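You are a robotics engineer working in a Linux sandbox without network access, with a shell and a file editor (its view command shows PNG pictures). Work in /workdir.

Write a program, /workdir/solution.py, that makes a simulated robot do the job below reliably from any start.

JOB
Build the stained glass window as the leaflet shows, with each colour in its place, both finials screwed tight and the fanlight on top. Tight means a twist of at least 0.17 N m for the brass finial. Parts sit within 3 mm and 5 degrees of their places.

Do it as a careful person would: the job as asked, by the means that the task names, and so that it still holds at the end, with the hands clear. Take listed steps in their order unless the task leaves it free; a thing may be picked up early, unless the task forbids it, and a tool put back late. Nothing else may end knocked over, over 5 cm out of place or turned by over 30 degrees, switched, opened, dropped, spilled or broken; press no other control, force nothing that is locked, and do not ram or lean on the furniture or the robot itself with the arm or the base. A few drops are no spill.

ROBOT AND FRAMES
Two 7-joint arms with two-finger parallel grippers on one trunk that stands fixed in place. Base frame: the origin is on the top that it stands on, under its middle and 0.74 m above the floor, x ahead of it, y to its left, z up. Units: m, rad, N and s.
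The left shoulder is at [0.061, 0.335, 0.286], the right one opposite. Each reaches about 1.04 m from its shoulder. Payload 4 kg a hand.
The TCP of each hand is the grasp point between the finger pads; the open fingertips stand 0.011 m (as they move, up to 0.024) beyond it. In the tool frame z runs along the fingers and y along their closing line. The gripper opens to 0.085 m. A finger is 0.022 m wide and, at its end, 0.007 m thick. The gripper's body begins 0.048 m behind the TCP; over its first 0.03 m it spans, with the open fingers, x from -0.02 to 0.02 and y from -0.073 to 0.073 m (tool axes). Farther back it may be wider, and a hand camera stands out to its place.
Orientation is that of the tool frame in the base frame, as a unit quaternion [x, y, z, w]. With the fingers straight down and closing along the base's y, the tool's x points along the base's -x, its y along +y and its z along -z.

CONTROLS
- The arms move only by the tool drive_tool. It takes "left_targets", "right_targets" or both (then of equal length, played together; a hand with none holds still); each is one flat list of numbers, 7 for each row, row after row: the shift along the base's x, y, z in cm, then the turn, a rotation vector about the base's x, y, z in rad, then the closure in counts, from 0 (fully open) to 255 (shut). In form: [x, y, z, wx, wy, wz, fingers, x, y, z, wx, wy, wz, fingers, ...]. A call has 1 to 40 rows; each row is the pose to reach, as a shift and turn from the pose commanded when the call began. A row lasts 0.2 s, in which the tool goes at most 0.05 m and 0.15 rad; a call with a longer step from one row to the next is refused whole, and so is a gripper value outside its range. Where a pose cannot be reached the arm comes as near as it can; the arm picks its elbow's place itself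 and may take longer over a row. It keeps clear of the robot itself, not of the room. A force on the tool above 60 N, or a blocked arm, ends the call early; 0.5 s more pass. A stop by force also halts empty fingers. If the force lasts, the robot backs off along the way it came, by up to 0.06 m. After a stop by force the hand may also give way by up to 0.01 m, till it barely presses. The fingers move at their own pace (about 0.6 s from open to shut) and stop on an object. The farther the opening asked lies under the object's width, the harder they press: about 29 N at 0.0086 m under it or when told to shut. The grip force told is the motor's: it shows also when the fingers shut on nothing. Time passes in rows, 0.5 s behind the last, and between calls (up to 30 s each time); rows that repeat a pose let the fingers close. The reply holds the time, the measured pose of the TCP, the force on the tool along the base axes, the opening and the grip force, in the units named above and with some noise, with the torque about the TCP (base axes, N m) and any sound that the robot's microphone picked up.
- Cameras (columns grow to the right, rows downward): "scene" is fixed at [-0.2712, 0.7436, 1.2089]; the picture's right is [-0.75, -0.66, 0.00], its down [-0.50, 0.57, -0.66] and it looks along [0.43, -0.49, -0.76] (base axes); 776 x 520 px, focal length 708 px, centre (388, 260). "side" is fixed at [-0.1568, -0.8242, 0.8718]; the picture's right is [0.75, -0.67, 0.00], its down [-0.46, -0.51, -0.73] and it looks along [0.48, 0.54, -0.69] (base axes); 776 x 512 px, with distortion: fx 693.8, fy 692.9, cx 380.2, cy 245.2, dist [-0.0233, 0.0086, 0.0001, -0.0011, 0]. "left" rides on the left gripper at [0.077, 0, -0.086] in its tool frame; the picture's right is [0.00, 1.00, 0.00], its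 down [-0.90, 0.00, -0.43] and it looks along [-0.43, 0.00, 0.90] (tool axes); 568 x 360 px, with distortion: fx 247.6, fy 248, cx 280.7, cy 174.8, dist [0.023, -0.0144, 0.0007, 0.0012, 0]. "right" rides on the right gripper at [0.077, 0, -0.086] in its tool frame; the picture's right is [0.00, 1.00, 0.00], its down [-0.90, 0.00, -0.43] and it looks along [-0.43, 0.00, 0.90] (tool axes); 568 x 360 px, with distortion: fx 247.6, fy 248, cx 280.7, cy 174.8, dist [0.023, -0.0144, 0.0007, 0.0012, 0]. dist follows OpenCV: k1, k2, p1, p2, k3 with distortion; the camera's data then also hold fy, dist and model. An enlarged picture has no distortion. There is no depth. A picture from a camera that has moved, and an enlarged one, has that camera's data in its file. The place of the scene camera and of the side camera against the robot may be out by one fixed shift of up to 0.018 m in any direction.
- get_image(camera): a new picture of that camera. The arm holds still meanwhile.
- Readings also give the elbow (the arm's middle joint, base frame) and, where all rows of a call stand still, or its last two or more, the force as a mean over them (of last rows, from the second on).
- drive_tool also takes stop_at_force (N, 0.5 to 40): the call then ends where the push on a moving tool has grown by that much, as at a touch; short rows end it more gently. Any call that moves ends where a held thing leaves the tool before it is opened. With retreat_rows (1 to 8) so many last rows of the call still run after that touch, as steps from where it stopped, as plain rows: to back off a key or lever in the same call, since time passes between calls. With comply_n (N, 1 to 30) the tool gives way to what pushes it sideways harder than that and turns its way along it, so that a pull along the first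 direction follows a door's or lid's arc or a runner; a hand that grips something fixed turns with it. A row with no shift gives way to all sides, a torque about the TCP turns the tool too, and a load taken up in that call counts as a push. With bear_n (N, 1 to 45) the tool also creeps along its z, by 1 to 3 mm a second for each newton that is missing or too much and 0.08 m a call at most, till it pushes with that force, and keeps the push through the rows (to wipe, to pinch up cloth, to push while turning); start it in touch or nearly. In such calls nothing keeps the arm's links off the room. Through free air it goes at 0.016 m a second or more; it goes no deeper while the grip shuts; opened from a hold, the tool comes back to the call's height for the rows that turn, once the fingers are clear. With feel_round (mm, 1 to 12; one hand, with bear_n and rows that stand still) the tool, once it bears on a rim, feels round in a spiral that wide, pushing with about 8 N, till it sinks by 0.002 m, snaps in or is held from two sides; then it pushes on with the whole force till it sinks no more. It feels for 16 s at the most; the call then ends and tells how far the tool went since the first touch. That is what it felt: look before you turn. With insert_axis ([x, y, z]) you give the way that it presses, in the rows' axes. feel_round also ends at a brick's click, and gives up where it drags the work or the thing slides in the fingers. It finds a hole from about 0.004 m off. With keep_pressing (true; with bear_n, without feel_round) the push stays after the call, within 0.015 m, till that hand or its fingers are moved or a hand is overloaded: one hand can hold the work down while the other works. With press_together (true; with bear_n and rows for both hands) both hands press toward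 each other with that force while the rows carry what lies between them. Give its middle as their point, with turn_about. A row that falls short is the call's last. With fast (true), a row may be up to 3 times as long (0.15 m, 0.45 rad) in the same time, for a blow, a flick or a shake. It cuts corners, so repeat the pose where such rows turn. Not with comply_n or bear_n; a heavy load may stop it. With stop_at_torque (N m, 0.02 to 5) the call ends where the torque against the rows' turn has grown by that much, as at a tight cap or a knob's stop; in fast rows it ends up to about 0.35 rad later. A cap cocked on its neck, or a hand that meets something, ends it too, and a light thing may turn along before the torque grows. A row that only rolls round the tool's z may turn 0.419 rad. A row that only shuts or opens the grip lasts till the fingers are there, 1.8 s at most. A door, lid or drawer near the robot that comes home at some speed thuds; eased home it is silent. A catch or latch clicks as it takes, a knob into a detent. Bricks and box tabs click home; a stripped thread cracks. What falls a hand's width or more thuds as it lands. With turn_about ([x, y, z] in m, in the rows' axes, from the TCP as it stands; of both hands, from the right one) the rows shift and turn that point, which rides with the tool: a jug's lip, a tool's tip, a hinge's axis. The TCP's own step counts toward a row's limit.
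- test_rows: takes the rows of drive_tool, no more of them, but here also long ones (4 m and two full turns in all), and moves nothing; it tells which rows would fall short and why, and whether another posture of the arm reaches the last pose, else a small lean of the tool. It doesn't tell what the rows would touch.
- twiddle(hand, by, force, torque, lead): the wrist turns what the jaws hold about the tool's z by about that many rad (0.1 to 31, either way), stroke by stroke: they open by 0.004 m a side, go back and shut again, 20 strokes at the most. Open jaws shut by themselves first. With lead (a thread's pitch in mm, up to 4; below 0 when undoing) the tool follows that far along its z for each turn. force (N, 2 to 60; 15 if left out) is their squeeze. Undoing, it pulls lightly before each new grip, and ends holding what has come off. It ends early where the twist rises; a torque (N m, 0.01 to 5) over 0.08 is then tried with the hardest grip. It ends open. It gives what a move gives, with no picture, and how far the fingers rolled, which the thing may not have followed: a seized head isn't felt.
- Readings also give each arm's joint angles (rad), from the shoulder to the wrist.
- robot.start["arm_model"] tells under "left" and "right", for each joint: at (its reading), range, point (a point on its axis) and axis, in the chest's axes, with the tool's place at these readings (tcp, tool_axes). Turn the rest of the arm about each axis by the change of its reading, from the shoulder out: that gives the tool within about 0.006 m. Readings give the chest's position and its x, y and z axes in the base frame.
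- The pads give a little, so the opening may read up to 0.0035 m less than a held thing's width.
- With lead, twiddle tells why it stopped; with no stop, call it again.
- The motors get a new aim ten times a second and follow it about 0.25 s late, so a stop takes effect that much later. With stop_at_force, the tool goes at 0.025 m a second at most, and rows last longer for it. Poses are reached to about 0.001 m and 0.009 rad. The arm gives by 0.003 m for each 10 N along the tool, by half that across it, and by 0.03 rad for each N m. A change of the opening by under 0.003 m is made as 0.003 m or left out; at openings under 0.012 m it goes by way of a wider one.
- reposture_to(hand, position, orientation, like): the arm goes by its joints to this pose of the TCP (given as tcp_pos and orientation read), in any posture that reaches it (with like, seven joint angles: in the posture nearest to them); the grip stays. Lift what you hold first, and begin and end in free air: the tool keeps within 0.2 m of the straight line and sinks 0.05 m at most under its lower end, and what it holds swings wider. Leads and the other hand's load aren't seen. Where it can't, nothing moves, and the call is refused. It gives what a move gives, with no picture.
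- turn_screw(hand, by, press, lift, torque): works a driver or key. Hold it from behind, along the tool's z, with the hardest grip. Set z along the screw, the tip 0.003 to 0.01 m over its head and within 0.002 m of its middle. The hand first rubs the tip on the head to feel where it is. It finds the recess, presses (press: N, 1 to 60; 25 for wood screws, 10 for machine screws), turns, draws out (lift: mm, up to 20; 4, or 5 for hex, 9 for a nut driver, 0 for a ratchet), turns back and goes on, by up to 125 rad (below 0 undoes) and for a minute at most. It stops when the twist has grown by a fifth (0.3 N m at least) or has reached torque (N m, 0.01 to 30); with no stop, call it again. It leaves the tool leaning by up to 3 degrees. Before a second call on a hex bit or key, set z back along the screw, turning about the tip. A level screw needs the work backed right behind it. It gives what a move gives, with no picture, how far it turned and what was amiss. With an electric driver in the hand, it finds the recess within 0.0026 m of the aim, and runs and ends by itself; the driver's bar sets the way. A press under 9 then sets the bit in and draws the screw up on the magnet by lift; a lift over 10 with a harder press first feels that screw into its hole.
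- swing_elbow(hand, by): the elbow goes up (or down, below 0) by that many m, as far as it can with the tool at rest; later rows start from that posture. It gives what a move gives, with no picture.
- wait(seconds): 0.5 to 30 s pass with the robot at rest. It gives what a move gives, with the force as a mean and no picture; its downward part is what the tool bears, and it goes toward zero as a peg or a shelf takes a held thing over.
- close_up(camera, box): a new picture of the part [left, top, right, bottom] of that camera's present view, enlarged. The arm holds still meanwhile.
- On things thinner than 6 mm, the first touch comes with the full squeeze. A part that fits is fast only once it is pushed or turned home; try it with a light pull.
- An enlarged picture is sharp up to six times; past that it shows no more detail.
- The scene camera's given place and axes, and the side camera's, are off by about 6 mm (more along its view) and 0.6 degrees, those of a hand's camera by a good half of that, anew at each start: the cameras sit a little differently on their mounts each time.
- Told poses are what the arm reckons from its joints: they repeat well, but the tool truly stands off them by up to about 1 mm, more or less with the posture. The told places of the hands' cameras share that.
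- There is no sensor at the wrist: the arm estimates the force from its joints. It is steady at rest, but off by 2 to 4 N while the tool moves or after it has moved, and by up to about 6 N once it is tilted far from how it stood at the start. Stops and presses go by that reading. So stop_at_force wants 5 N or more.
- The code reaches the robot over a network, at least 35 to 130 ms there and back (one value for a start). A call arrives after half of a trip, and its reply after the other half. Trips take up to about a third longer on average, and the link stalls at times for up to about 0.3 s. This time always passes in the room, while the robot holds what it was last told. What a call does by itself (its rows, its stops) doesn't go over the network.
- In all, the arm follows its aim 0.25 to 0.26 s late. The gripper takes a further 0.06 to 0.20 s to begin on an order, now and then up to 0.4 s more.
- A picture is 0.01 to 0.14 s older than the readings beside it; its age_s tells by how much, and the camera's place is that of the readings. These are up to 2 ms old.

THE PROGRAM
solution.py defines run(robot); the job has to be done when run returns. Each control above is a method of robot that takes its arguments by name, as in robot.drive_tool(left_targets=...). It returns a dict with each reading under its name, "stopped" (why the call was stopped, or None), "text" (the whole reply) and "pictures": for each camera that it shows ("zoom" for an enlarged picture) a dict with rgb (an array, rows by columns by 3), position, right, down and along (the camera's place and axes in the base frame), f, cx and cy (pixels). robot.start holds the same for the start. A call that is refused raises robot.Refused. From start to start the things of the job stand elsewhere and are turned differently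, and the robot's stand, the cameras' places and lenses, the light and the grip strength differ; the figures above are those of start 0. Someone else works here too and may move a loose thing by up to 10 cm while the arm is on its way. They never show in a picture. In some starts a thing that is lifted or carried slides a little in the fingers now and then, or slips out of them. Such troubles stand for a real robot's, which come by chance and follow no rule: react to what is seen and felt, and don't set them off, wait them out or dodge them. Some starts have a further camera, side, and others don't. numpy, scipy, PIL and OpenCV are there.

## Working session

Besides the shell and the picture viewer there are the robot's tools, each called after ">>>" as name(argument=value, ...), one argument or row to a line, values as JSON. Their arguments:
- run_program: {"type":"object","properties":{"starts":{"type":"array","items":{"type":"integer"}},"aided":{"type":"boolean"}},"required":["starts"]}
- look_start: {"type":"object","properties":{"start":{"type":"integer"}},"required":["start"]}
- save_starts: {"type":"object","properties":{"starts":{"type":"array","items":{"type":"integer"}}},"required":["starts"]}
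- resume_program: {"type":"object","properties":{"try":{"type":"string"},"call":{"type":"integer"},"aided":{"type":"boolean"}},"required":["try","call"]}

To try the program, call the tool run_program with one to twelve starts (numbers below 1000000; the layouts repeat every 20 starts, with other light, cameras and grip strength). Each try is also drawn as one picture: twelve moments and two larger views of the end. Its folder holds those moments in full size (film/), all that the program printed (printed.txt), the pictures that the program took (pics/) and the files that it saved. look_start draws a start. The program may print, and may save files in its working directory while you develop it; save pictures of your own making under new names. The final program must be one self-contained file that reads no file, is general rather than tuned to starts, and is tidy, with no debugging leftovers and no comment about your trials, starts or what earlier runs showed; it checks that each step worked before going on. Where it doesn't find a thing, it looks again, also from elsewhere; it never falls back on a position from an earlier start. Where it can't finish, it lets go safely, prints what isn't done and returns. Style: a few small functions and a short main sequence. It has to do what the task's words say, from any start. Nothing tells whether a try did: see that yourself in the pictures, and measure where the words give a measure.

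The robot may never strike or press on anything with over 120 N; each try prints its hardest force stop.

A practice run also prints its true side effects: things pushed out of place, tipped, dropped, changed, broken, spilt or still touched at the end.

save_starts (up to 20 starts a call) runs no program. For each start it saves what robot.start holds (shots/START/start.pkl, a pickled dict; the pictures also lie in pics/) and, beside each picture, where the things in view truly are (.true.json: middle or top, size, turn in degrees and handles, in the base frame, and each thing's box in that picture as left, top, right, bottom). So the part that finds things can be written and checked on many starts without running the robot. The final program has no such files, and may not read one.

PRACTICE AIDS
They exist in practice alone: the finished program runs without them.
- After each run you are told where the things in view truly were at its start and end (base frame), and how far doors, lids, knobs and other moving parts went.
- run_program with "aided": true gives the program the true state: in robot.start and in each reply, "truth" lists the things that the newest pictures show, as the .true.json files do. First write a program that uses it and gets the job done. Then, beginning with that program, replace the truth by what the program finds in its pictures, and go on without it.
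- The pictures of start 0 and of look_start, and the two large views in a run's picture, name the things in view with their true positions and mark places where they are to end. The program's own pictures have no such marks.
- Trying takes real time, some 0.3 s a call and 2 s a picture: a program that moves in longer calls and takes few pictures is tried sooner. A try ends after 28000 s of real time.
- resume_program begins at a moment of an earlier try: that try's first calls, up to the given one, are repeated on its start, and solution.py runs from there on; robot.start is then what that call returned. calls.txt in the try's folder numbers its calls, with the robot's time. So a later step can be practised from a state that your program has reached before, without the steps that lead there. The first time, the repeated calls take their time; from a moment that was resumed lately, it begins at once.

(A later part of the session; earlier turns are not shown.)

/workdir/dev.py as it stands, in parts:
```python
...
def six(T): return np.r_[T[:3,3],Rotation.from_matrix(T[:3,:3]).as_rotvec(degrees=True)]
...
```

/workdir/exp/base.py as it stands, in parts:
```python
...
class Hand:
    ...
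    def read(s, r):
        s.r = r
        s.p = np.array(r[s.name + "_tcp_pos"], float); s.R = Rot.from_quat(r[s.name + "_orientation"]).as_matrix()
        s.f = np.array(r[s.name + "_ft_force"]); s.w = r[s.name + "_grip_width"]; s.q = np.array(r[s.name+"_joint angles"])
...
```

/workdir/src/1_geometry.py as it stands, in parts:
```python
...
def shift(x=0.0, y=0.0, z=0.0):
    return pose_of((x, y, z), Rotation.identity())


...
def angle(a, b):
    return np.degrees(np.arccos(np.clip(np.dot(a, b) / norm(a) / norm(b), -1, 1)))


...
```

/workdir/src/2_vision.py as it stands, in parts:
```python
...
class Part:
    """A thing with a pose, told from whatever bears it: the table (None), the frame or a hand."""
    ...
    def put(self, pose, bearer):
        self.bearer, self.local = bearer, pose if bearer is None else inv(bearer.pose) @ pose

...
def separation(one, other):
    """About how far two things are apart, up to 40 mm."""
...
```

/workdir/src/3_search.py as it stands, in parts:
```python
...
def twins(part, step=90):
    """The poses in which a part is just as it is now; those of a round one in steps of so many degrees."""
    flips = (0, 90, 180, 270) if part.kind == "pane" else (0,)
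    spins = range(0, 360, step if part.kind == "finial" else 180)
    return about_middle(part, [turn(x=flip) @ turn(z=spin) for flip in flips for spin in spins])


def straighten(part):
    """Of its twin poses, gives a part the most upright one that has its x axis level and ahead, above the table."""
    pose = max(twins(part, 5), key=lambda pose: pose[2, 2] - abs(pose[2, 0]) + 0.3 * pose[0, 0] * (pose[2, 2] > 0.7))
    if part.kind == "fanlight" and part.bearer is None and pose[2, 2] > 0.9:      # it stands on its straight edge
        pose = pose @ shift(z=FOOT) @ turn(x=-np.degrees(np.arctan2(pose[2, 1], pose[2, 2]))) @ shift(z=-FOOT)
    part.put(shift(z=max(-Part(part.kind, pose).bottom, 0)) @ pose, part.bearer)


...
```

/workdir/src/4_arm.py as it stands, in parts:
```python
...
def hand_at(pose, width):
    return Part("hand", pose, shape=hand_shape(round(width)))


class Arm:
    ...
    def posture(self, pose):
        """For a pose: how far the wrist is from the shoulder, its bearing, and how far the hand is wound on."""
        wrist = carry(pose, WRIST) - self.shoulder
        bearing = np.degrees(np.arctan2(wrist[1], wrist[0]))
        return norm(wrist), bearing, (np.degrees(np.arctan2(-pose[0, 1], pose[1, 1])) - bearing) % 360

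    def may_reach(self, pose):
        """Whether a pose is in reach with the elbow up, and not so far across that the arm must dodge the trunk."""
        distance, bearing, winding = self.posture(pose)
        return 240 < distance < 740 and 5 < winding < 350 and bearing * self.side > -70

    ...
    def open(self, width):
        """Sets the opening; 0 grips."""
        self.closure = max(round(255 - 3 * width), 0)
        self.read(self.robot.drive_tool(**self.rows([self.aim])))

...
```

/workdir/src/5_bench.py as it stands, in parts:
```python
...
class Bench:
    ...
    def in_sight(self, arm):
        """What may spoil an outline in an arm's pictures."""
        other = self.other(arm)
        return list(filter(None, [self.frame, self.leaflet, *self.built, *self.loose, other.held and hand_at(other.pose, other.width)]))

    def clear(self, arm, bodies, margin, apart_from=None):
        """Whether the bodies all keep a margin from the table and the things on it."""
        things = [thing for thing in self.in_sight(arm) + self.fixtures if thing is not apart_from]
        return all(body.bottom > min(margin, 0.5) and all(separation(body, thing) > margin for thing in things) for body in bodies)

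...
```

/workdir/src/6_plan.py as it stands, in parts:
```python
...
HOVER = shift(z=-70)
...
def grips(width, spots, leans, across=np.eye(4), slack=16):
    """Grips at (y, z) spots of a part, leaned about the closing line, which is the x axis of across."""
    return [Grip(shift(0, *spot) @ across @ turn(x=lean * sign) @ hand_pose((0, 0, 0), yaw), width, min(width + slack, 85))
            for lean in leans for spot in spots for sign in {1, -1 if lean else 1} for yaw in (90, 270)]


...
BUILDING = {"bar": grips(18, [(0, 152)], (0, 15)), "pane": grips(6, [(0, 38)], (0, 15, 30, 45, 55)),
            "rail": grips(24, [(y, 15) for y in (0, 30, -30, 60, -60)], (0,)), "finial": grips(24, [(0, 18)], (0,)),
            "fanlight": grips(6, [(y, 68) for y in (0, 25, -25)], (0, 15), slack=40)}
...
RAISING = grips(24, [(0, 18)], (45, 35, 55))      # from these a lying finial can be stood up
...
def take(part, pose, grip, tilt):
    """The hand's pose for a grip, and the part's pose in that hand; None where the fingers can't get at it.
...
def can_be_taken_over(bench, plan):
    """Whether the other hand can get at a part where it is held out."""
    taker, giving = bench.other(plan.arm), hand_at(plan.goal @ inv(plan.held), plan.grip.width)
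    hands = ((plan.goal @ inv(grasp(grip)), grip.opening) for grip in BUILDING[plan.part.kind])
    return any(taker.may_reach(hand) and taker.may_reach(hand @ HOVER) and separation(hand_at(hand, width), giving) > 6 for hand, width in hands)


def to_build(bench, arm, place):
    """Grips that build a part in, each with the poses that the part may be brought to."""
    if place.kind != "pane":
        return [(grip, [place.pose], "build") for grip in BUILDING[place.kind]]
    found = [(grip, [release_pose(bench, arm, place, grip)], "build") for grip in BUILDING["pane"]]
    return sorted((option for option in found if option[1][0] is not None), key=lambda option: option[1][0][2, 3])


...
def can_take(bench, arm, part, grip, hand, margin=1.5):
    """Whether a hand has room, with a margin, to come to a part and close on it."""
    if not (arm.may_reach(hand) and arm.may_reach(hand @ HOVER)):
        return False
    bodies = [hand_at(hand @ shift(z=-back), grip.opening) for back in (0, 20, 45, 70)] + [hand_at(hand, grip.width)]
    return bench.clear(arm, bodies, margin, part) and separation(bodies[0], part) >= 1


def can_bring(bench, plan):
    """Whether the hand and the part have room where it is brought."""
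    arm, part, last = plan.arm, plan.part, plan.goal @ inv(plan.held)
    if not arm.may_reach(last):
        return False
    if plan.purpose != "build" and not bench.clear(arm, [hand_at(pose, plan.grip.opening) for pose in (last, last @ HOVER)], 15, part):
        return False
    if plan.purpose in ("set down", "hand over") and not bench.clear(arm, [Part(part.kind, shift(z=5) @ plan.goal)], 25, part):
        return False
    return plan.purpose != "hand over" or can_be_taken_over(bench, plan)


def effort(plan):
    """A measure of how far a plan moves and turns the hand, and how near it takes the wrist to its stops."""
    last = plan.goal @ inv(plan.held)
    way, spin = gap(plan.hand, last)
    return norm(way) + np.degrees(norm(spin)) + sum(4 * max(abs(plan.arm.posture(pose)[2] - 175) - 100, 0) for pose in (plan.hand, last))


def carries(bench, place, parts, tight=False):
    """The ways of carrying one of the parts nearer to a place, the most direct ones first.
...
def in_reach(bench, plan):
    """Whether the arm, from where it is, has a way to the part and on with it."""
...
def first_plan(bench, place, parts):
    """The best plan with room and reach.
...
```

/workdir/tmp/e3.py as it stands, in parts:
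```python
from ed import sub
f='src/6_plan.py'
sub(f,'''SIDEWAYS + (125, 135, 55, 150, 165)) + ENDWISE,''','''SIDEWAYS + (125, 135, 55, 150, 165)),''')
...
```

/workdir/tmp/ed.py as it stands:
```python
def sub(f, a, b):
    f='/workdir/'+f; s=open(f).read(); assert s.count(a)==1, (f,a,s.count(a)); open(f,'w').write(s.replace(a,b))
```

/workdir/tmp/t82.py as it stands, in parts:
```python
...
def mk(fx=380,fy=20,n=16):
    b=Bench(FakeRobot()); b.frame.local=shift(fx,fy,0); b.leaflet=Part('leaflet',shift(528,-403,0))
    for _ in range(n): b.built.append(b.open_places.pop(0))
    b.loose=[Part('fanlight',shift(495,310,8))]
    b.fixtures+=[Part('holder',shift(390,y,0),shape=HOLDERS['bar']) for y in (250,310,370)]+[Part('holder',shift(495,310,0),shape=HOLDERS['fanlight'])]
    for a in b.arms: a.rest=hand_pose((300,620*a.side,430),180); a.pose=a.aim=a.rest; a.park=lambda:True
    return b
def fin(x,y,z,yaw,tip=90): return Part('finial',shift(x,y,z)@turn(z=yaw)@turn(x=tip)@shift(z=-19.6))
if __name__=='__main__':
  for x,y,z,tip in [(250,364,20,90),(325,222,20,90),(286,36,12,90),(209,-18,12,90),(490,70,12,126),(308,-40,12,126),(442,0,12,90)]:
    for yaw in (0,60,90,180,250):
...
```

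```bash
cd /workdir && cat > tmp/e4.py <<'EOF'
from ed import sub
sub('src/6_plan.py', '''def to_build(bench, arm, place):''', '''def can_be_taken_again(bench, plan):
    """Whether a finial, once set down, can be taken by the next grip: from above if it stands, else so as to raise it."""
    part, following = Part("finial", plan.goal), BUILDING["finial"] if plan.goal[2, 2] > 0.97 else RAISING
    taken = filter(None, (take(part, pose, grip, 0) for grip in following for pose in twins(part)))
    return any(all(plan.arm.may_reach(pose) and bench.clear(plan.arm, [hand_at(pose, 40)], 8, plan.part) for pose in (hand, hand @ HOVER))
               for hand, _ in taken)


def to_build(bench, arm, place):''')
sub('src/6_plan.py', '''    return plan.purpose != "hand over" or can_be_taken_over(bench, plan)''', '''    if plan.purpose == "set down" and part.kind == "finial":
        return can_be_taken_again(bench, plan)
    return plan.purpose != "hand over" or can_be_taken_over(bench, plan)''')
EOF
cat tmp/ed.py; PYTHONPATH=tmp python3 tmp/e4.py && time ./py tmp/t82.py
```

```text
def sub(f, a, b):
    f='/workdir/'+f; s=open(f).read(); assert s.count(a)==1, (f,a,s.count(a)); open(f,'w').write(s.replace(a,b))
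(250, 364, 90, 0) l24 d214 up1.0 h223 1s
(250, 364, 90, 60) l24 d214 up1.0 h223 1s
(250, 364, 90, 90) l24 d432 up1.0 h164 1s
(250, 364, 90, 180) l24 d214 up1.0 h73 0s
(250, 364, 90, 250) l24 d336 up0.0 h194 | l24 d0 up0.0 h64 | l24 d65 up0.0 h64 | l24 d7 up1.0 h71 2s
(325, 222, 90, 0) l24 d198 up0.0 h222 | l24 d0 up0.0 h64 | l24 d65 up0.0 h64 | l24 d7 up1.0 h71 2s
(325, 222, 90, 60) l39 d198 up0.0 h310 | l24 d0 up0.0 h64 | l24 d65 up0.0 h64 | l24 d7 up1.0 h71 2s
(325, 222, 90, 90) l24 d198 up0.0 h192 | l24 d0 up0.0 h64 | l24 d65 up0.0 h64 | l24 d7 up1.0 h71 2s
(325, 222, 90, 180) l24 d97 up1.0 h163 1s
(325, 222, 90, 250) l24 d198 up0.0 h192 | l24 d0 up0.0 h64 | l24 d65 up0.0 h64 | l24 d7 up1.0 h71 2s
(286, 36, 90, 0) l24 d52 up1.0 h191 1s
(286, 36, 90, 60) l24 d228 up0.0 h244 | l24 d7 up1.0 h71 2s
(286, 36, 90, 90) l24 d228 up0.0 h274 | l24 d7 up1.0 h71 2s
(286, 36, 90, 180) l24 d52 up1.0 h68 1s
(286, 36, 90, 250) l24 d252 up0.0 h244 | l24 d0 up0.0 h64 | l24 d65 up0.0 h64 | l24 d7 up1.0 h71 3s
(209, -18, 90, 0) r24 d85 up0.0 h64 | l24 d257 up1.0 h278 1s
(209, -18, 90, 60) r24 d84 up0.0 h64 | l24 d257 up1.0 h278 1s
(209, -18, 90, 90) r24 d84 up0.0 h64 | l24 d257 up1.0 h278 2s
(209, -18, 90, 180) r24 d84 up0.0 h154 | l24 d257 up1.0 h278 2s
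(209, -18, 90, 250) r24 d84 up0.0 h124 | l24 d257 up1.0 h278 2s
(490, 70, 126, 0) l24 d1 up0.0 h98 | l24 d7 up1.0 h71 1s
(490, 70, 126, 60) l24 d1 up0.0 h68 | l24 d7 up1.0 h71 1s
(490, 70, 126, 90) l24 d1 up0.0 h69 | l24 d7 up1.0 h71 1s
(490, 70, 126, 180) l24 d1 up0.0 h68 | l24 d7 up1.0 h71 1s
(490, 70, 126, 250) l39 d1 up0.0 h67 | l24 d7 up1.0 h71 5s
(308, -40, 126, 0) r39 d101 up0.0 h63 | l24 d257 up1.0 h278 2s
(308, -40, 126, 60) r24 d202 up0.0 h251 | r24 d7 up1.0 h71 4s
(308, -40, 126, 90) r24 d202 up0.0 h251 | r24 d7 up1.0 h71 6s
(308, -40, 126, 180) r39 d202 up0.0 h243 | r24 d7 up1.0 h71 2s
(308, -40, 126, 250) r24 d214 up0.0 h246 | r24 d96 up1.0 h98 2s
(442, 0, 90, 0) r39 d189 up0.0 h250 | l24 d257 up1.0 h278 3s
(442, 0, 90, 60) r39 d79 up0.0 h72 | r24 d7 up1.0 h71 18s
(442, 0, 90, 90) r24 d85 up1.0 h68 11s
(442, 0, 90, 180) l39 d69 up0.0 h62 | r24 d7 up1.0 h68 2s
(442, 0, 90, 250) no finial is found within reach 26s
real	1m54.674s
user	1m54.514s
sys	0m0.056s
```

```bash
cd /workdir && cat > tmp/t83.py <<'EOF'
exec(open('/workdir/tmp/t82.py').read().split("if __name__")[0])
b=mk(); p=fin(325,222,20,0,90); b.loose.append(p)
pl=first_plan(b,b.open_places[0],[p]); b.tried.append(pl); p.put(pl.goal,None); straighten(p)
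print(six(pl.goal), p.middle, p.pose[:3,2])
arm=pl.arm
for grip in RAISING:
    for pose in twins(p,30):
        t=take(p,pose,grip,0)
        if t:
            hand,held=t
            print(hand[:3,2], hand[:3,0], np.round(arm.posture(hand)), can_take(b,arm,p,grip,hand), [round(separation(hand_at(hand,40),th)) for th in b.in_sight(arm)+b.fixtures if separation(hand_at(hand,40),th)<30], hand_at(hand,40).bottom)
n=0
for q in carries(b,b.open_places[0],[p]):
    if q.goal[2,2]>.97 and q.purpose=='set down':
        last=q.goal@inv(q.held)
        n+=1
        if n<40: print(q.arm.name,q.goal[:3,3].round(), round(effort(q)), q.arm.may_reach(last), b.clear(q.arm, [hand_at(pose, q.grip.opening) for pose in (last, last @ HOVER)], 15, p), b.clear(q.arm, [Part(p.kind, shift(z=5) @ q.goal)], 25, p), can_be_taken_again(b,q), can_bring(b,q) and in_reach(b,q))
print(n)
EOF
./py tmp/t83.py
```

```text
[510.  131.   12.5 -90.    0.    0. ] [510.   150.65  12.5 ] [0. 1. 0.]
[-0.   -0.71 -0.71] [-0.   -0.71  0.71] [453.   6.  84.] False [-3, 8, 25, 27] 2.5028381274955436
[ 0.   -0.71 -0.71] [-0.   -0.71  0.71] [453.   6.  84.] False [-3, 8, 25, 27] 2.5028381274955436
[-0.   -0.71 -0.71] [-0.   -0.71  0.71] [453.   6.  84.] False [-3, 8, 25, 27] 2.502838127495547
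[-0.   -0.71 -0.71] [ 0.    0.71 -0.71] [453.   6. 264.] False [-6, 8, 25, -8] 2.5028381274955436
[ 0.   -0.71 -0.71] [-0.    0.71 -0.71] [453.   6. 264.] False [-6, 8, 25, -8] 2.5028381274955436
[-0.   -0.71 -0.71] [-0.    0.71 -0.71] [453.   6. 264.] False [-6, 8, 25, -8] 2.5028381274955436
[-0.   -0.71 -0.71] [ 0.    0.71 -0.71] [453.   6. 264.] False [-6, 8, 25, -8] 2.502838127495547
[-0.   -0.71 -0.71] [ 0.    0.71 -0.71] [453.   6. 264.] False [-6, 8, 25, -8] 2.502838127495547
[-0.   -0.71 -0.71] [ 0.    0.71 -0.71] [453.   6. 264.] False [-6, 8, 25, -8] 2.5028381274955436
[-0.   -0.71 -0.71] [-0.   -0.71  0.71] [453.   6.  84.] False [-3, 8, 25, 27] 2.502838127495547
[-0.   -0.71 -0.71] [-0.   -0.71  0.71] [453.   6.  84.] False [-3, 8, 25, 27] 2.5028381274955436
[-0.   -0.71 -0.71] [-0.   -0.71  0.71] [453.   6.  84.] False [-3, 8, 25, 27] 2.502838127495547
[-0.   -0.82 -0.57] [-0.   -0.57  0.82] [465.  11.  79.] False [-22, 8, 28, 17] 2.2568096222429226
[-0.   -0.82 -0.57] [ 0.    0.57 -0.82] [465.  11. 259.] False [-22, 8, 28, -15] -16.50365079452009
[-0.   -0.82 -0.57] [ 0.    0.57 -0.82] [465.  11. 259.] False [-22, 8, 28, -15] -16.503650794520084
[-0.   -0.82 -0.57] [-0.   -0.57  0.82] [465.  11.  79.] False [-22, 8, 28, 17] 2.2568096222429226
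[-0.   -0.57 -0.82] [-0.   -0.82  0.57] [449.   0.  90.] True [13, 8, 29] 2.709280555512116
[-0.   -0.57 -0.82] [-0.   -0.82  0.57] [449.   0.  90.] True [13, 8, 29] 2.7092805555121195
[-0.   -0.57 -0.82] [-0.   -0.82  0.57] [449.   0.  90.] True [13, 8, 29] 2.709280555512116
[-0.   -0.57 -0.82] [ 0.    0.82 -0.57] [449.   0. 270.] False [-13, 8, 29, 11] 2.7092805555121195
[-0.   -0.57 -0.82] [ 0.    0.82 -0.57] [449.   0. 270.] False [-13, 8, 29, 11] 2.7092805555121195
[-0.   -0.57 -0.82] [ 0.    0.82 -0.57] [449.   0. 270.] False [-13, 8, 29, 11] 2.709280555512116
[-0.   -0.57 -0.82] [ 0.    0.82 -0.57] [449.   0. 270.] False [-13, 8, 29, 11] 2.7092805555121195
[-0.   -0.57 -0.82] [ 0.    0.82 -0.57] [449.   0. 270.] False [-13, 8, 29, 11] 2.7092805555121195
[-0.   -0.57 -0.82] [ 0.    0.82 -0.57] [449.   0. 270.] False [-13, 8, 29, 11] 2.7092805555121195
[-0.   -0.57 -0.82] [-0.   -0.82  0.57] [449.   0.  90.] True [13, 8, 29] 2.7092805555121195
[-0.   -0.57 -0.82] [-0.   -0.82  0.57] [449.   0.  90.] True [13, 8, 29] 2.709280555512123
[-0.   -0.57 -0.82] [-0.   -0.82  0.57] [449.   0.  90.] True [13, 8, 29] 2.7092805555121195
left [510. 151.   0.] 112 True False True True False
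left [510. 151.   0.] 112 True False True True False
left [510. 151.   0.] 112 True False True True False
left [510. 150.   0.] 113 True False True True False
left [510. 150.   0.] 113 True False True True False
left [510. 150.   0.] 113 True False True True False
left [510. 151.   0.] 119 False False True True False
left [510. 151.   0.] 119 True False True True False
left [510. 151.   0.] 119 False False True True False
left [510. 151.   0.] 119 True False True True False
left [510. 151.   0.] 119 True False True True False
left [510. 151.   0.] 119 False False True True False
left [510. 150.   0.] 119 False False True True False
left [510. 150.   0.] 119 True False True True False
left [510. 150.   0.] 119 False False True True False
left [510. 150.   0.] 119 True False True True False
left [510. 150.   0.] 119 True False True True False
left [510. 150.   0.] 119 False False True True False
left [510. 151.   0.] 136 False False True True False
left [510. 151.   0.] 136 False False True True False
left [510. 151.   0.] 136 False False True True False
left [510. 150.   0.] 136 False False True True False
left [510. 150.   0.] 136 False False True True False
left [510. 150.   0.] 136 False False True True False
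left [575. 150.   0.] 157 True False True True False
left [575. 150.   0.] 157 True False True True False
left [575. 150.   0.] 157 True False True True False
left [510. 150.   0.] 159 True False True True False
left [510. 150.   0.] 159 True False True True False
left [510. 150.   0.] 159 True False True True False
left [510. 151.   0.] 159 True False True True False
left [510. 151.   0.] 159 True False True True False
left [510. 151.   0.] 159 True False True True False
left [575. 150.   0.] 159 True False True True False
left [575. 150.   0.] 159 True False True True False
left [575. 150.   0.] 159 True False True True False
left [575. 150.   0.] 175 False False True True False
left [575. 150.   0.] 175 False False True True False
left [575. 150.   0.] 175 False False True True False
480
```

```bash
cd /workdir && cat > tmp/e5.py <<'EOF'
from ed import sub
sub('src/6_plan.py', '''    """Whether a finial, once set down, can be taken by the next grip: from above if it stands, else so as to raise it."""
    part, following = Part("finial", plan.goal), BUILDING["finial"] if plan.goal[2, 2] > 0.97 else RAISING
    taken = filter(None, (take(part, pose, grip, 0) for grip in following for pose in twins(part)))
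''', '''    """Whether a finial, once set down, can be taken by a grip that brings it nearer to upright."""
    part, lean = Part("finial", plan.goal), max(angle(plan.goal[:3, 2], (0, 0, 1)) - 45, 0)
    taken = filter(None, (take(part, pose, grip, 0) for grip in grips(24, [(0, 18)], [lean]) for pose in twins(part)))
''')
EOF
PYTHONPATH=tmp python3 tmp/e5.py && sed -i 's/(442,0,12,90)/(452,0,12,90),(300,150,12,126),(470,-150,12,90),(380,230,12,90)/' tmp/t82.py && time ./py tmp/t82.py
```

```text
(250, 364, 90, 0) l24 d214 up1.0 h223 1s
(250, 364, 90, 60) l24 d214 up1.0 h223 1s
(250, 364, 90, 90) l24 d432 up1.0 h164 1s
(250, 364, 90, 180) l24 d214 up1.0 h73 0s
(250, 364, 90, 250) l24 d385 up0.0 h254 | l24 d7 up1.0 h71 1s
(325, 222, 90, 0) l24 d233 up0.0 h252 | l24 d7 up1.0 h71 1s
(325, 222, 90, 60) l39 d233 up0.0 h310 | l24 d7 up1.0 h71 1s
(325, 222, 90, 90) l24 d233 up0.0 h252 | l24 d7 up1.0 h71 1s
(325, 222, 90, 180) l24 d97 up1.0 h163 1s
(325, 222, 90, 250) l24 d233 up0.0 h222 | l24 d7 up1.0 h71 1s
(286, 36, 90, 0) l24 d52 up1.0 h191 2s
(286, 36, 90, 60) l24 d228 up0.0 h244 | l24 d7 up1.0 h71 2s
(286, 36, 90, 90) l24 d228 up0.0 h274 | l24 d7 up1.0 h71 2s
(286, 36, 90, 180) l24 d52 up1.0 h68 1s
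(286, 36, 90, 250) l24 d228 up0.0 h244 | l24 d7 up1.0 h71 2s
(209, -18, 90, 0) r24 d302 up0.0 h274 | r24 d7 up1.0 h71 1s
(209, -18, 90, 60) r24 d302 up0.0 h274 | r24 d7 up1.0 h71 2s
(209, -18, 90, 90) r24 d302 up0.0 h274 | r24 d7 up1.0 h71 2s
(209, -18, 90, 180) r24 d302 up0.0 h274 | r24 d7 up1.0 h71 2s
(209, -18, 90, 250) r24 d302 up0.0 h274 | r24 d7 up1.0 h71 2s
(490, 70, 126, 0) l24 d1 up0.0 h98 | l24 d7 up1.0 h71 1s
(490, 70, 126, 60) l24 d1 up0.0 h68 | l24 d7 up1.0 h71 1s
(490, 70, 126, 90) l24 d1 up0.0 h69 | l24 d7 up1.0 h71 1s
(490, 70, 126, 180) l24 d1 up0.0 h68 | l24 d7 up1.0 h71 1s
(490, 70, 126, 250) l24 d1 up-0.6 h65 | l24 d1 up0.0 h157 | l24 d83 up1.0 h71 3s
(308, -40, 126, 0) r39 d282 up0.0 h243 | l24 d7 up1.0 h68 2s
(308, -40, 126, 60) r24 d84 up-0.6 h155 | r24 d259 up0.0 h277 | r24 d7 up1.0 h71 3s
(308, -40, 126, 90) r24 d84 up-0.6 h154 | r24 d259 up0.0 h277 | r24 d7 up1.0 h71 3s
(308, -40, 126, 180) r39 d202 up0.0 h243 | r24 d7 up1.0 h71 2s
(308, -40, 126, 250) r24 d202 up0.0 h246 | r24 d7 up1.0 h71 2s
(452, 0, 90, 0) r39 d133 up0.0 h67 | l24 d7 up1.0 h68 2s
(452, 0, 90, 60) r39 d133 up0.0 h68 | l24 d7 up1.0 h68 2s
(452, 0, 90, 90) r24 d77 up1.0 h68 1s
(452, 0, 90, 180) l39 d59 up0.0 h62 | r24 d7 up1.0 h68 2s
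(452, 0, 90, 250) l24 d59 up0.0 h64 | r24 d7 up1.0 h68 1s
(300, 150, 126, 0) l39 d221 up0.0 h243 | l24 d7 up1.0 h71 2s
(300, 150, 126, 60) l24 d40 up-0.6 h125 | l24 d259 up0.0 h277 | l24 d7 up1.0 h71 3s
(300, 150, 126, 90) l24 d40 up-0.6 h125 | l24 d259 up0.0 h277 | l24 d7 up1.0 h71 3s
(300, 150, 126, 180) l39 d284 up0.0 h243 | l24 d7 up1.0 h71 2s
(300, 150, 126, 250) l24 d40 up-0.6 h65 | l24 d259 up0.0 h277 | l24 d7 up1.0 h71 2s
(470, -150, 90, 0) r24 d57 up1.0 h71 1s
(470, -150, 90, 60) r24 d116 up0.0 h64 | r24 d7 up1.0 h71 1s
(470, -150, 90, 90) r24 d116 up0.0 h154 | r24 d7 up1.0 h71 1s
(470, -150, 90, 180) r24 d57 up1.0 h71 1s
(470, -150, 90, 250) r24 d116 up0.0 h64 | r24 d7 up1.0 h71 1s
(380, 230, 90, 0) l39 d198 up0.0 h242 | l24 d7 up1.0 h71 2s
(380, 230, 90, 60) l39 d198 up0.0 h187 | l24 d7 up1.0 h71 1s
(380, 230, 90, 90) l39 d246 up0.0 h62 | l24 d7 up1.0 h71 2s
(380, 230, 90, 180) l39 d198 up0.0 h152 | l24 d7 up1.0 h71 2s
(380, 230, 90, 250) l39 d198 up0.0 h152 | l24 d7 up1.0 h71 1s
real	1m20.702s
user	1m20.622s
sys	0m0.068s
```

```bash
cd /workdir && cp -r src old/src_v10 && ./mk 'dict({"*": dict(limit=12, rand=dict(finial=0.5, fanlight=0.7, bar=0.15), most=4, skip=["pane"], panes=0)})' && df -h /workdir | tail -1
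```

```text
/dev/vda        252G  2.5G   79G   4% /
```

>>> run_program(
  starts=[96,97,98,99,100,101],
)

```text
start 96: the program ran to its end; ended at 1546 s after 972 calls; force stops 0; side effects: none; picture: runs/039_start96/film.png
truly, at the start (base frame, m): orosi window frame middle [0.38, 0.02, 0.103], turned -90.0 degrees; grooved bar middle [0.39, 0.37, 0.102], turned -90.0 degrees; grooved bar middle [0.39, 0.31, 0.102], turned -90.0 degrees; grooved bar middle [0.39, 0.25, 0.102], turned -90.0 degrees; red pane middle [0.405, -0.417, 0.033], turned -89.0 degrees; blue pane middle [0.407, -0.497, 0.033], turned -89.0 degrees; blue pane middle [0.482, -0.496, 0.033], turned -89.0 degrees; red pane middle [0.478, -0.336, 0.033], turned -89.0 degrees; yellow pane middle [0.328, -0.339, 0.033], turned -89.0 degrees; green pane middle [0.255, -0.421, 0.033], turned -89.0 degrees; green pane middle [0.33, -0.419, 0.033], turned -89.0 degrees; yellow pane middle [0.48, -0.416, 0.033], turned -89.0 degrees; blue pane middle [0.403, -0.337, 0.033], turned -89.0 degrees; red pane middle [0.253, -0.341, 0.033], turned -89.0 degrees; red pane middle [0.332, -0.499, 0.033], turned -89.0 degrees; blue pane middle [0.257, -0.501, 0.033], turned -89.0 degrees
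truly, at the end (base frame, m): orosi window frame middle [0.379, 0.02, 0.103], turned -90.0 degrees; grooved bar middle [0.38, -0.041, 0.099], turned -90.0 degrees; grooved bar middle [0.379, 0.081, 0.099], turned 90.0 degrees; grooved bar middle [0.379, 0.02, 0.099], turned -90.0 degrees; red pane middle [0.405, -0.417, 0.033], turned -89.0 degrees; blue pane middle [0.407, -0.497, 0.033], turned -89.0 degrees; blue pane middle [0.482, -0.496, 0.033], turned -89.0 degrees; red pane middle [0.478, -0.336, 0.033], turned -89.0 degrees; yellow pane middle [0.328, -0.339, 0.033], turned -89.0 degrees; green pane middle [0.255, -0.421, 0.033], turned -89.0 degrees; green pane middle [0.33, -0.419, 0.033], turned -89.0 degrees; yellow pane middle [0.48, -0.416, 0.033], turned -89.0 degrees; blue pane middle [0.403, -0.337, 0.033], turned -89.0 degrees; red pane middle [0.253, -0.341, 0.033], turned -89.0 degrees; red pane middle [0.332, -0.499, 0.033], turned -89.0 degrees; blue pane middle [0.257, -0.501, 0.033], turned -89.0 degrees

start 97: the program ran to its end; ended at 2097 s after 1632 calls; force stops 0; side effects: none; picture: runs/039_start97/film.png
truly, at the start (base frame, m): orosi window frame middle [0.38, 0.02, 0.103], turned -90.0 degrees; grooved bar middle [0.39, 0.37, 0.102], turned -90.0 degrees; grooved bar middle [0.39, 0.31, 0.102], turned -90.0 degrees; grooved bar middle [0.39, 0.25, 0.102], turned -90.0 degrees; red pane middle [0.405, -0.42, 0.033], turned -90.0 degrees; blue pane middle [0.405, -0.5, 0.033], turned -90.0 degrees; blue pane middle [0.48, -0.5, 0.033], turned -90.0 degrees; red pane middle [0.48, -0.34, 0.033], turned -90.0 degrees; yellow pane middle [0.33, -0.34, 0.033], turned -90.0 degrees; green pane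 middle [0.255, -0.42, 0.033], turned -90.0 degrees; green pane middle [0.33, -0.42, 0.033], turned -90.0 degrees; yellow pane middle [0.48, -0.42, 0.033], turned -90.0 degrees; blue pane middle [0.405, -0.34, 0.033], turned -90.0 degrees; red pane middle [0.255, -0.34, 0.033], turned -90.0 degrees; red pane middle [0.33, -0.5, 0.033], turned -90.0 degrees; blue pane middle [0.254, -0.5, 0.033], turned -90.0 degrees
truly, at the end (base frame, m): orosi window frame middle [0.379, 0.02, 0.103], turned -90.0 degrees; grooved bar middle [0.379, -0.041, 0.099], turned -90.0 degrees; grooved bar middle [0.379, 0.081, 0.099], turned -90.0 degrees; grooved bar middle [0.379, 0.02, 0.099], turned -90.0 degrees; red pane middle [0.405, -0.42, 0.033], turned -90.0 degrees; blue pane middle [0.405, -0.5, 0.033], turned -90.0 degrees; blue pane middle [0.48, -0.5, 0.033], turned -90.0 degrees; red pane middle [0.48, -0.34, 0.033], turned -90.0 degrees; yellow pane middle [0.33, -0.34, 0.033], turned -90.0 degrees; green pane middle [0.255, -0.42, 0.033], turned -90.0 degrees; green pane middle [0.33, -0.42, 0.033], turned -90.0 degrees; yellow pane middle [0.48, -0.42, 0.033], turned -90.0 degrees; blue pane middle [0.405, -0.34, 0.033], turned -90.0 degrees; red pane middle [0.255, -0.34, 0.033], turned -90.0 degrees; red pane middle [0.33, -0.5, 0.033], turned -90.0 degrees; blue pane middle [0.254, -0.5, 0.033], turned -90.0 degrees

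start 98: the program ran to its end; ended at 1866 s after 1170 calls; force stops 0; side effects: none; picture: runs/039_start98/film.png
truly, at the start (base frame, m): orosi window frame middle [0.394, 0.025, 0.103], turned -87.0 degrees; grooved bar middle [0.39, 0.37, 0.102], turned -90.0 degrees; grooved bar middle [0.39, 0.31, 0.102], turned -90.0 degrees; grooved bar middle [0.39, 0.25, 0.102], turned -90.0 degrees; red pane middle [0.405, -0.42, 0.033], turned -90.0 degrees; blue pane middle [0.405, -0.5, 0.033], turned -90.0 degrees; blue pane middle [0.48, -0.5, 0.033], turned -90.0 degrees; red pane middle [0.48, -0.34, 0.033], turned -90.0 degrees; yellow pane middle [0.33, -0.34, 0.033], turned -90.0 degrees; green pane middle [0.255, -0.42, 0.033], turned -90.0 degrees; green pane middle [0.33, -0.42, 0.033], turned -90.0 degrees; yellow pane middle [0.48, -0.42, 0.033], turned -90.0 degrees; blue pane middle [0.405, -0.34, 0.033], turned -90.0 degrees; red pane middle [0.255, -0.34, 0.033], turned -90.0 degrees; red pane middle [0.33, -0.5, 0.033], turned -90.0 degrees; blue pane middle [0.254, -0.5, 0.033], turned -90.0 degrees
truly, at the end (base frame, m): orosi window frame middle [0.393, 0.026, 0.103], turned -87.0 degrees; grooved bar middle [0.39, 0.087, 0.099], turned -87.0 degrees; grooved bar middle [0.393, 0.026, 0.099], turned -87.0 degrees; grooved bar middle [0.396, -0.035, 0.099], turned -87.0 degrees; red pane middle [0.405, -0.42, 0.033], turned -90.0 degrees; blue pane middle [0.405, -0.5, 0.033], turned -90.0 degrees; blue pane middle [0.48, -0.5, 0.033], turned -90.0 degrees; red pane middle [0.48, -0.34, 0.033], turned -90.0 degrees; yellow pane middle [0.33, -0.34, 0.033], turned -90.0 degrees; green pane middle [0.255, -0.42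, 0.033], turned -90.0 degrees; green pane middle [0.33, -0.42, 0.033], turned -90.0 degrees; yellow pane middle [0.48, -0.42, 0.033], turned -90.0 degrees; blue pane middle [0.405, -0.34, 0.033], turned -90.0 degrees; red pane middle [0.255, -0.34, 0.033], turned -90.0 degrees; red pane middle [0.33, -0.5, 0.033], turned -90.0 degrees; blue pane middle [0.254, -0.5, 0.033], turned -90.0 degrees

start 99: the program ran to its end; ended at 1740 s after 1103 calls; force stops 0; side effects: none; picture: runs/039_start99/film.png
truly, at the start (base frame, m): orosi window frame middle [0.38, 0.02, 0.103], turned -90.0 degrees; grooved bar middle [0.39, 0.37, 0.102], turned -90.0 degrees; grooved bar middle [0.39, 0.31, 0.102], turned -90.0 degrees; grooved bar middle [0.39, 0.25, 0.102], turned -90.0 degrees; red pane middle [0.418, -0.422, 0.033], turned -90.0 degrees; blue pane middle [0.418, -0.502, 0.033], turned -90.0 degrees; blue pane middle [0.493, -0.502, 0.033], turned -90.0 degrees; red pane middle [0.493, -0.342, 0.033], turned -90.0 degrees; yellow pane middle [0.343, -0.342, 0.033], turned -90.0 degrees; green pane middle [0.268, -0.422, 0.033], turned -90.0 degrees; green pane middle [0.343, -0.422, 0.033], turned -90.0 degrees; yellow pane middle [0.493, -0.422, 0.033], turned -90.0 degrees; blue pane middle [0.418, -0.342, 0.033], turned -90.0 degrees; red pane middle [0.268, -0.342, 0.033], turned -90.0 degrees; red pane middle [0.343, -0.502, 0.033], turned -90.0 degrees; blue pane middle [0.268, -0.502, 0.033], turned -90.0 degrees
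truly, at the end (base frame, m): orosi window frame middle [0.38, 0.02, 0.103], turned -90.0 degrees; grooved bar middle [0.38, 0.02, 0.099], turned -90.0 degrees; grooved bar middle [0.38, -0.041, 0.099], turned -90.0 degrees; grooved bar middle [0.38, 0.081, 0.099], turned 90.0 degrees; red pane middle [0.418, -0.422, 0.033], turned -90.0 degrees; blue pane middle [0.418, -0.502, 0.033], turned -90.0 degrees; blue pane middle [0.493, -0.502, 0.033], turned -90.0 degrees; red pane middle [0.493, -0.342, 0.033], turned -90.0 degrees; yellow pane middle [0.343, -0.342, 0.033], turned -90.0 degrees; green pane middle [0.268, -0.422, 0.033], turned -90.0 degrees; green pane middle [0.343, -0.422, 0.033], turned -90.0 degrees; yellow pane middle [0.493, -0.422, 0.033], turned -90.0 degrees; blue pane middle [0.418, -0.342, 0.033], turned -90.0 degrees; red pane middle [0.268, -0.342, 0.033], turned -90.0 degrees; red pane middle [0.343, -0.502, 0.033], turned -90.0 degrees; blue pane middle [0.268, -0.502, 0.033], turned -90.0 degrees

start 100: the program ran to its end; ended at 1775 s after 1086 calls; force stops 0; side effects: none; picture: runs/039_start100/film.png
truly, at the start (base frame, m): orosi window frame middle [0.391, 0.028, 0.103], turned -90.0 degrees; grooved bar middle [0.39, 0.37, 0.102], turned -90.0 degrees; grooved bar middle [0.39, 0.31, 0.102], turned -90.0 degrees; grooved bar middle [0.39, 0.25, 0.102], turned -90.0 degrees; red pane middle [0.405, -0.42, 0.033], turned -90.0 degrees; blue pane middle [0.405, -0.5, 0.033], turned -90.0 degrees; blue pane middle [0.48, -0.5, 0.033], turned -90.0 degrees; red pane middle [0.48, -0.34, 0.033], turned -90.0 degrees; yellow pane middle [0.33, -0.34, 0.033], turned -90.0 degrees; green pane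 middle [0.255, -0.42, 0.033], turned -90.0 degrees; green pane middle [0.33, -0.42, 0.033], turned -90.0 degrees; yellow pane middle [0.48, -0.42, 0.033], turned -90.0 degrees; blue pane middle [0.405, -0.34, 0.033], turned -90.0 degrees; red pane middle [0.255, -0.34, 0.033], turned -90.0 degrees; red pane middle [0.33, -0.5, 0.033], turned -90.0 degrees; blue pane middle [0.254, -0.5, 0.033], turned -90.0 degrees
truly, at the end (base frame, m): orosi window frame middle [0.39, 0.028, 0.103], turned -90.0 degrees; grooved bar middle [0.39, 0.089, 0.099], turned -90.0 degrees; grooved bar middle [0.39, 0.028, 0.099], turned -90.0 degrees; grooved bar middle [0.391, -0.033, 0.099], turned -90.0 degrees; red pane middle [0.405, -0.42, 0.033], turned -90.0 degrees; blue pane middle [0.405, -0.5, 0.033], turned -90.0 degrees; blue pane middle [0.48, -0.5, 0.033], turned -90.0 degrees; red pane middle [0.48, -0.34, 0.033], turned -90.0 degrees; yellow pane middle [0.33, -0.34, 0.033], turned -90.0 degrees; green pane middle [0.255, -0.42, 0.033], turned -90.0 degrees; green pane middle [0.33, -0.42, 0.033], turned -90.0 degrees; yellow pane middle [0.48, -0.42, 0.033], turned -90.0 degrees; blue pane middle [0.405, -0.34, 0.033], turned -90.0 degrees; red pane middle [0.255, -0.34, 0.033], turned -90.0 degrees; red pane middle [0.33, -0.5, 0.033], turned -90.0 degrees; blue pane middle [0.254, -0.5, 0.033], turned -90.0 degrees

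start 101: the program ran to its end; ended at 2378 s after 1618 calls; force stops 0; side effects: none; picture: runs/039_start101/film.png
truly, at the start (base frame, m): orosi window frame middle [0.38, -0.03, 0.103], turned -90.0 degrees; grooved bar middle [0.39, 0.32, 0.102], turned -90.0 degrees; grooved bar middle [0.39, 0.26, 0.102], turned -90.0 degrees; grooved bar middle [0.39, 0.2, 0.102], turned -90.0 degrees; red pane middle [0.405, -0.47, 0.033], turned -90.0 degrees; blue pane middle [0.405, -0.55, 0.033], turned -90.0 degrees; blue pane middle [0.48, -0.55, 0.033], turned -90.0 degrees; red pane middle [0.48, -0.39, 0.033], turned -90.0 degrees; yellow pane middle [0.33, -0.39, 0.033], turned -90.0 degrees; green pane middle [0.254, -0.47, 0.033], turned -90.0 degrees; green pane middle [0.33, -0.47, 0.033], turned -90.0 degrees; yellow pane middle [0.48, -0.47, 0.033], turned -90.0 degrees; blue pane middle [0.405, -0.39, 0.033], turned -90.0 degrees; red pane middle [0.255, -0.39, 0.033], turned -90.0 degrees; red pane middle [0.33, -0.55, 0.033], turned -90.0 degrees; blue pane middle [0.254, -0.55, 0.033], turned -90.0 degrees
truly, at the end (base frame, m): orosi window frame middle [0.38, -0.03, 0.103], turned -90.0 degrees; grooved bar middle [0.38, 0.031, 0.099], turned 90.0 degrees; grooved bar middle [0.38, -0.03, 0.099], turned -90.0 degrees; grooved bar middle [0.38, -0.091, 0.099], turned -90.0 degrees; red pane middle [0.405, -0.47, 0.033], turned -90.0 degrees; blue pane middle [0.405, -0.55, 0.033], turned -90.0 degrees; blue pane middle [0.48, -0.55, 0.033], turned -90.0 degrees; red pane middle [0.48, -0.39, 0.033], turned -90.0 degrees; yellow pane middle [0.33, -0.39, 0.033], turned -90.0 degrees; green pane middle [0.254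, -0.47, 0.033], turned -90.0 degrees; green pane middle [0.33, -0.47, 0.033], turned -90.0 degrees; yellow pane middle [0.48, -0.47, 0.033], turned -90.0 degrees; blue pane middle [0.405, -0.39, 0.033], turned -90.0 degrees; red pane middle [0.255, -0.39, 0.033], turned -90.0 degrees; red pane middle [0.33, -0.55, 0.033], turned -90.0 degrees; blue pane middle [0.254, -0.55, 0.033], turned -90.0 degrees
```

```bash
cd /workdir && cat sm && ./sm 039 | cut -c1-200 | head -150
```

```text
#!/usr/bin/env python3
# sm RUN [context]: compact summary of runs
import sys,glob,re
n=int(sys.argv[2]) if len(sys.argv)>2 else 2
for d in sorted(glob.glob(f'/workdir/runs/{sys.argv[1]}*'),key=lambda d:(d.split('_')[0],int(d.split('start')[-1].split('_')[0]))):
    L=[l.rstrip() for l in open(d+'/printed.txt') if l.strip()]
    said={};seq=[];out=[];last=0;keep=[]
    for l in L:
        m=re.match(r'#(\d+) t=(\d+) +(.*)',l)
        if not m:
            if l.startswith(('real','peak')): seq.append(l.replace('peak MB','MB')); continue
            if l.startswith('The window'): seq.append('BUILT'); continue
            said[l]=said.get(l,0)+1
            if said[l]>2: keep=[]; seq.append('!'); continue
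            out+=['      '+k[:175] for k in keep[-n:] if n]+['   !! '+l[:200]]; keep=[]; seq.append('!'); continue
        c,t,s=int(m[1]),m[2],m[3]
        if not re.match(r'frame q|unreachable|posture|drive_tool stopped in row \d+ \(\w+ hand\): the force|twiddle  ',s): keep.append(re.sub(' +',' ',l))
        if s.startswith('held q'):
            last=c; v=[float(x) for x in re.search(r'\[(.*?)\]',s)[1].split()]
            if abs(v[2])>4: seq.append('s%.0f'%-v[2])
        if s.startswith('sounded'): last=c; seq.append('snd'+re.search(r'\[(.*?)\]',s)[1].split()[2])
        if s.startswith('pick '): kind=re.search('bar|pane|rail|finial|fanlight',s)[0][:2]; seq+=[kind+':'+p for p in('set down','hand over') if p in s]
        if s.startswith('in '): k=(c-last-2)//3; seq.append(kind+(str(k) if k>0 else ''))
        if s.startswith('NOT IN'): seq.append(kind+'X')
    print(d.split('/')[-1],'t='+t,' '.join(seq)); 
    for o in out: print(o)
039_start96 t=1538 snd0.36 ba s8 snd7.19 ba1 ! ba:hand over snd-1.35 ba snd-2.1 raX snd-1.24 ra snd1.15 fi fi:set down ! fi:set down ! fi:set down ! fi:set down fi:set down snd0.45 fi1 snd-0.9 fa BUIL
      #196 t=264 picked w=17.9 off plan [-0. -0.53 -0.3 ]
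      #197 t=264 DROPPING bar from [362. 251. 145.]
   !! the bar slipped out of the fingers
      #492 t=796 DROPPING finial from [488. 209. 151.]
      #493 t=797 drive_tool ['heard: thud']
   !! DROPPED the finial on purpose
      #608 t=952 set down finial [574.33 130.25 12.89 -90. 0. 0. ]
      #610 t=953 DROPPING finial from [477. 209. 90.]
   !! DROPPED the finial on purpose
039_start97 t=2097 snd-0.48 ba1 snd-0.21 ba2 snd-0.35 ba snd0.91 ra snd-0.83 fi fi:set down ! fi:set down fi:set down ! ! fi:set down snd-0.98 fi3 ! ! ! ! ! ! ! ! ! ! real 3424 MB 307 cpu 607
      #370 t=650 picked w=22.0 off plan [-0. -0.34 -0.3 ]
      #372 t=651 drive_tool stopped in row 1 (left hand): the held thing left the tool; the comman []
   !! the finial slipped out of the fingers
      #512 t=828 inspected finial q 0.76 moved [ 0.5 -0.4 0.4] turned 2 5 up [0.03 0.03 1. ] pics 83 85 3
      #513 t=828 pick left finial [546. 111. 20.] build approach [-0. -0.03 -1. ] cam [-0.09 -1. 0.03] goal [381. 144. 194.]
   !! the fingers missed the finial
      #582 t=913 finial [495. 148. 13.] up [ 0.74 -0.66 -0.11] 0.92
      #582 t=913 ==== place finial [125. 194.]
   !! no finial is found within reach
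      #1101 t=1437 DROPPING fanlight from [496. 310. 236.]
      #1102 t=1438 drive_tool ['heard: thud']
   !! the fanlight slipped out of the fingers
      #1191 t=1541 DROPPING fanlight from [497. 311. 200.]
      #1192 t=1543 drive_tool ['heard: thud']
   !! the fanlight slipped out of the fingers
      #1260 t=1610 fanlight [451. 311. 15.] up [-0.99 -0.07 -0.14] 0.74
      #1260 t=1610 ==== place fanlight [ 0. 194.]
   !! no fanlight is found within reach
      #1322 t=1702 fanlight [450. 314. 17.] up [-0.98 0.01 -0.19] 0.81
      #1322 t=1702 ==== place fanlight [ 0. 194.]
   !! no fanlight is found within reach
   !! ENOUGH
039_start98 t=1850 snd0.48 ba s9 snd7.62 ba snd0.24 ba snd-2.18 ra ! fi:set down snd1.29 fi ! fi:set down fi:set down snd0.56 fi ! ! fa:hand over ! fa:hand over ! fa:hand over ! fa:hand over snd-1.39 
      #256 t=345 inspected finial q 0.72 moved [ 0.1 -0.3 1.4] turned 2 3 up [-0.02 0.02 1. ] pics 48 50 3
      #257 t=345 pick left finial [291. 275. 27.] build approach [ 0. -0.03 -1. ] cam [ 0.09 -1. 0.03] goal [400. -99. 194.]
   !! the fingers missed the finial
      #440 t=768 DROPPING finial from [305. 177. 211.]
      #441 t=770 drive_tool ['heard: thud']
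   !! the finial slipped out of the fingers
      #633 t=1183 DROPPING fanlight from [435. 223. 308.]
      #634 t=1185 drive_tool ['heard: thud']
   !! the fanlight slipped out of the fingers
      #702 t=1256 survey: frame [393.8 25.4 2.66] leaflet [ 529.72 -411.32 0.22] 12 loose of 1 pic 135
      #702 t=1256 ==== place fanlight [ 0. 194.]
   !! no fanlight is found within reach
      #788 t=1383 DROPPING fanlight from [507. 121. 254.]
      #789 t=1384 drive_tool ['heard: thud']
   !! DROPPED the fanlight on purpose
      #878 t=1492 picked w=69.3 off plan [-3.49 0.57 0. ]
      #879 t=1492 DROPPING fanlight from [501. 93. 91.]
   !! DROPPED the fanlight on purpose
      #960 t=1605 inspected fanlight q 0.61 moved [-2.5 -1.2 0.5] turned 5 0 up [ 0.4 -0.91 -0.09] pics 196 195 21
      #961 t=1605 pick left fanlight [499. 97. 15.] hand over approach [-0.16 -0.07 -0.98] cam [ 0.9 0.39 -0.18] goal [544. 80. 152.]
   !! the fingers missed the fanlight
039_start99 t=1732 ! snd1.15 ba snd1.56 ba ba:hand over snd0.84 ba snd1.22 ra2 fi:set down ! fi:set down ! fi:set down ! fi:set down snd-0.24 fi fi:set down ! fi:set down fi:set down snd0.99 fi snd-0.
      #117 t=186 DROPPING bar from [362. 178. 333.]
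      #118 t=188 drive_tool ['heard: thud, thud']
   !! the bar slipped out of the fingers
      #409 t=525 DROPPING finial from [377. 181. 239.]
      #410 t=526 drive_tool ['heard: thud']
   !! DROPPED the finial on purpose
      #504 t=673 inspected finial q 1.0 moved [-0.4 -0.6 -0.2] turned 5 176 up [-0.77 -0.28 -0.58] pics 93 98 6
      #507 t=690 pick left finial [373. 175. 35.] set down approach [ 0.18 -0.48 -0.86] cam [-0.3 0.8 -0.51] goal [575. 132. 13.]
   !! the fingers missed the finial
      #613 t=841 set down finial [298.62 391.76 8.14 0. 0. 135. ]
      #614 t=841 DROPPING finial from [299. 394. 60.]
   !! DROPPED the finial on purpose
      #832 t=1251 inspected finial q 0.55 moved [0.8 1.8 1.8] turned 23 23 up [ 1. 0.05 -0.04] pics 152 157 6
      #833 t=1251 pick left finial [352. 209. 15.] set down approach [ 0.03 -0.5 -0.87] cam [ 0.05 -0.87 0.5 ] goal [510. 61. 13.]
   !! the fingers missed the finial
039_start100 t=1766 snd-0.01 ba s7 snd6.62 ba s11 snd9.89 ba snd-0.67 ra2 ! ! fi:set down ! fi:set down ! fi:set down fi:set down snd0.22 fi fi:set down fi:set down fi:set down snd0.71 fi snd-0.54 fa 
      #274 t=355 DROPPING finial from [325. -89. 250.]
      #275 t=356 drive_tool ['heard: thud, thud']
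   !! DROPPED the finial on purpose
      #365 t=481 picked w=24.3 off plan [ 0. 0.14 -0.02]
      #366 t=481 DROPPING finial from [ 314. -225. 108.]
   !! the finial slipped out of the fingers
      #470 t=622 set down finial [521.26 157.8 0.4 0. 0. 135. ]
      #473 t=624 DROPPING finial from [444. 213. 88.]
   !! DROPPED the finial on purpose
039_start101 t=2368 snd-0.82 ba ! snd0.15 ba ba:hand over ! ba:set down ba:hand over snd-0.98 ba ra:hand over snd-2.3 ra fi:set down ! ! fi:set down ! fi:set down fi:set down snd1.09 fi ! ! fi:set dow
      #157 t=241 DROPPING bar from [347. 180. 333.]
      #158 t=242 drive_tool ['heard: thud']
   !! the bar slipped out of the fingers
      #291 t=408 DROPPING bar from [332. 93. 236.]
      #292 t=409 drive_tool ['heard: thud']
   !! DROPPED the bar on purpose
      #790 t=865 drive_tool ['left hand out of reach, approached as far as the arm can: row 6 (row 6: joint 6, 7 at its end (1 is at the shoulder); short by 0.002 m and 0.052 rad)']
      #791 t=866 drive_tool ['left hand out of reach, approached as far as the arm can: row 1 (row 1: joint 6, 7 at its end (1 is at the shoulder); short by 0.003 m and 0.087 rad)']
   !! the left arm was held up on its way
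      #879 t=981 DROPPING finial from [ 295. -132. 254.]
      #880 t=983 drive_tool ['heard: thud']
   !! the finial slipped out of the fingers
      #974 t=1113 DROPPING finial from [284. -14. 263.]
      #975 t=1114 drive_tool ['heard: thud']
   !! DROPPED the finial on purpose
      #1187 t=1601 ==== place finial [125. 194.]
      #1210 t=1637 inspected finial q 0.35 moved [1.2 1.5 1.8] turned 89 89 up [1. 0.05 0.04] pics 180 182 3
   !! the finial is not where it was
      #1307 t=1786 drive_tool ['right hand out of reach, approached as far as the arm can: row 7 (row 7: joint 6, 7 at its end (1 is at the shoulder); short by 0.003 m and 0.122 rad
      #1308 t=1787 drive_tool ['right hand out of reach, approached as far as the arm can: row 1 (row 1: joint 6, 7 at its end (1 is at the shoulder); short by 0.004 m and 0.122 rad
   !! the right arm was held up on its way
      #1429 t=1945 drive_tool ['right hand out of reach, approached as far as the arm can: row 2 (row 2: joint 7 at its end (1 is at the shoulder); short by 0.0 m and 0.07 rad)']
      #1430 t=1946 drive_tool ['right hand out of reach, approached as far as the arm can: row 1 (row 1: joint 7 at its end (1 is at the shoulder); short by 0.001 m and 0.105 rad)']
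   !! the right arm was held up on its way
```

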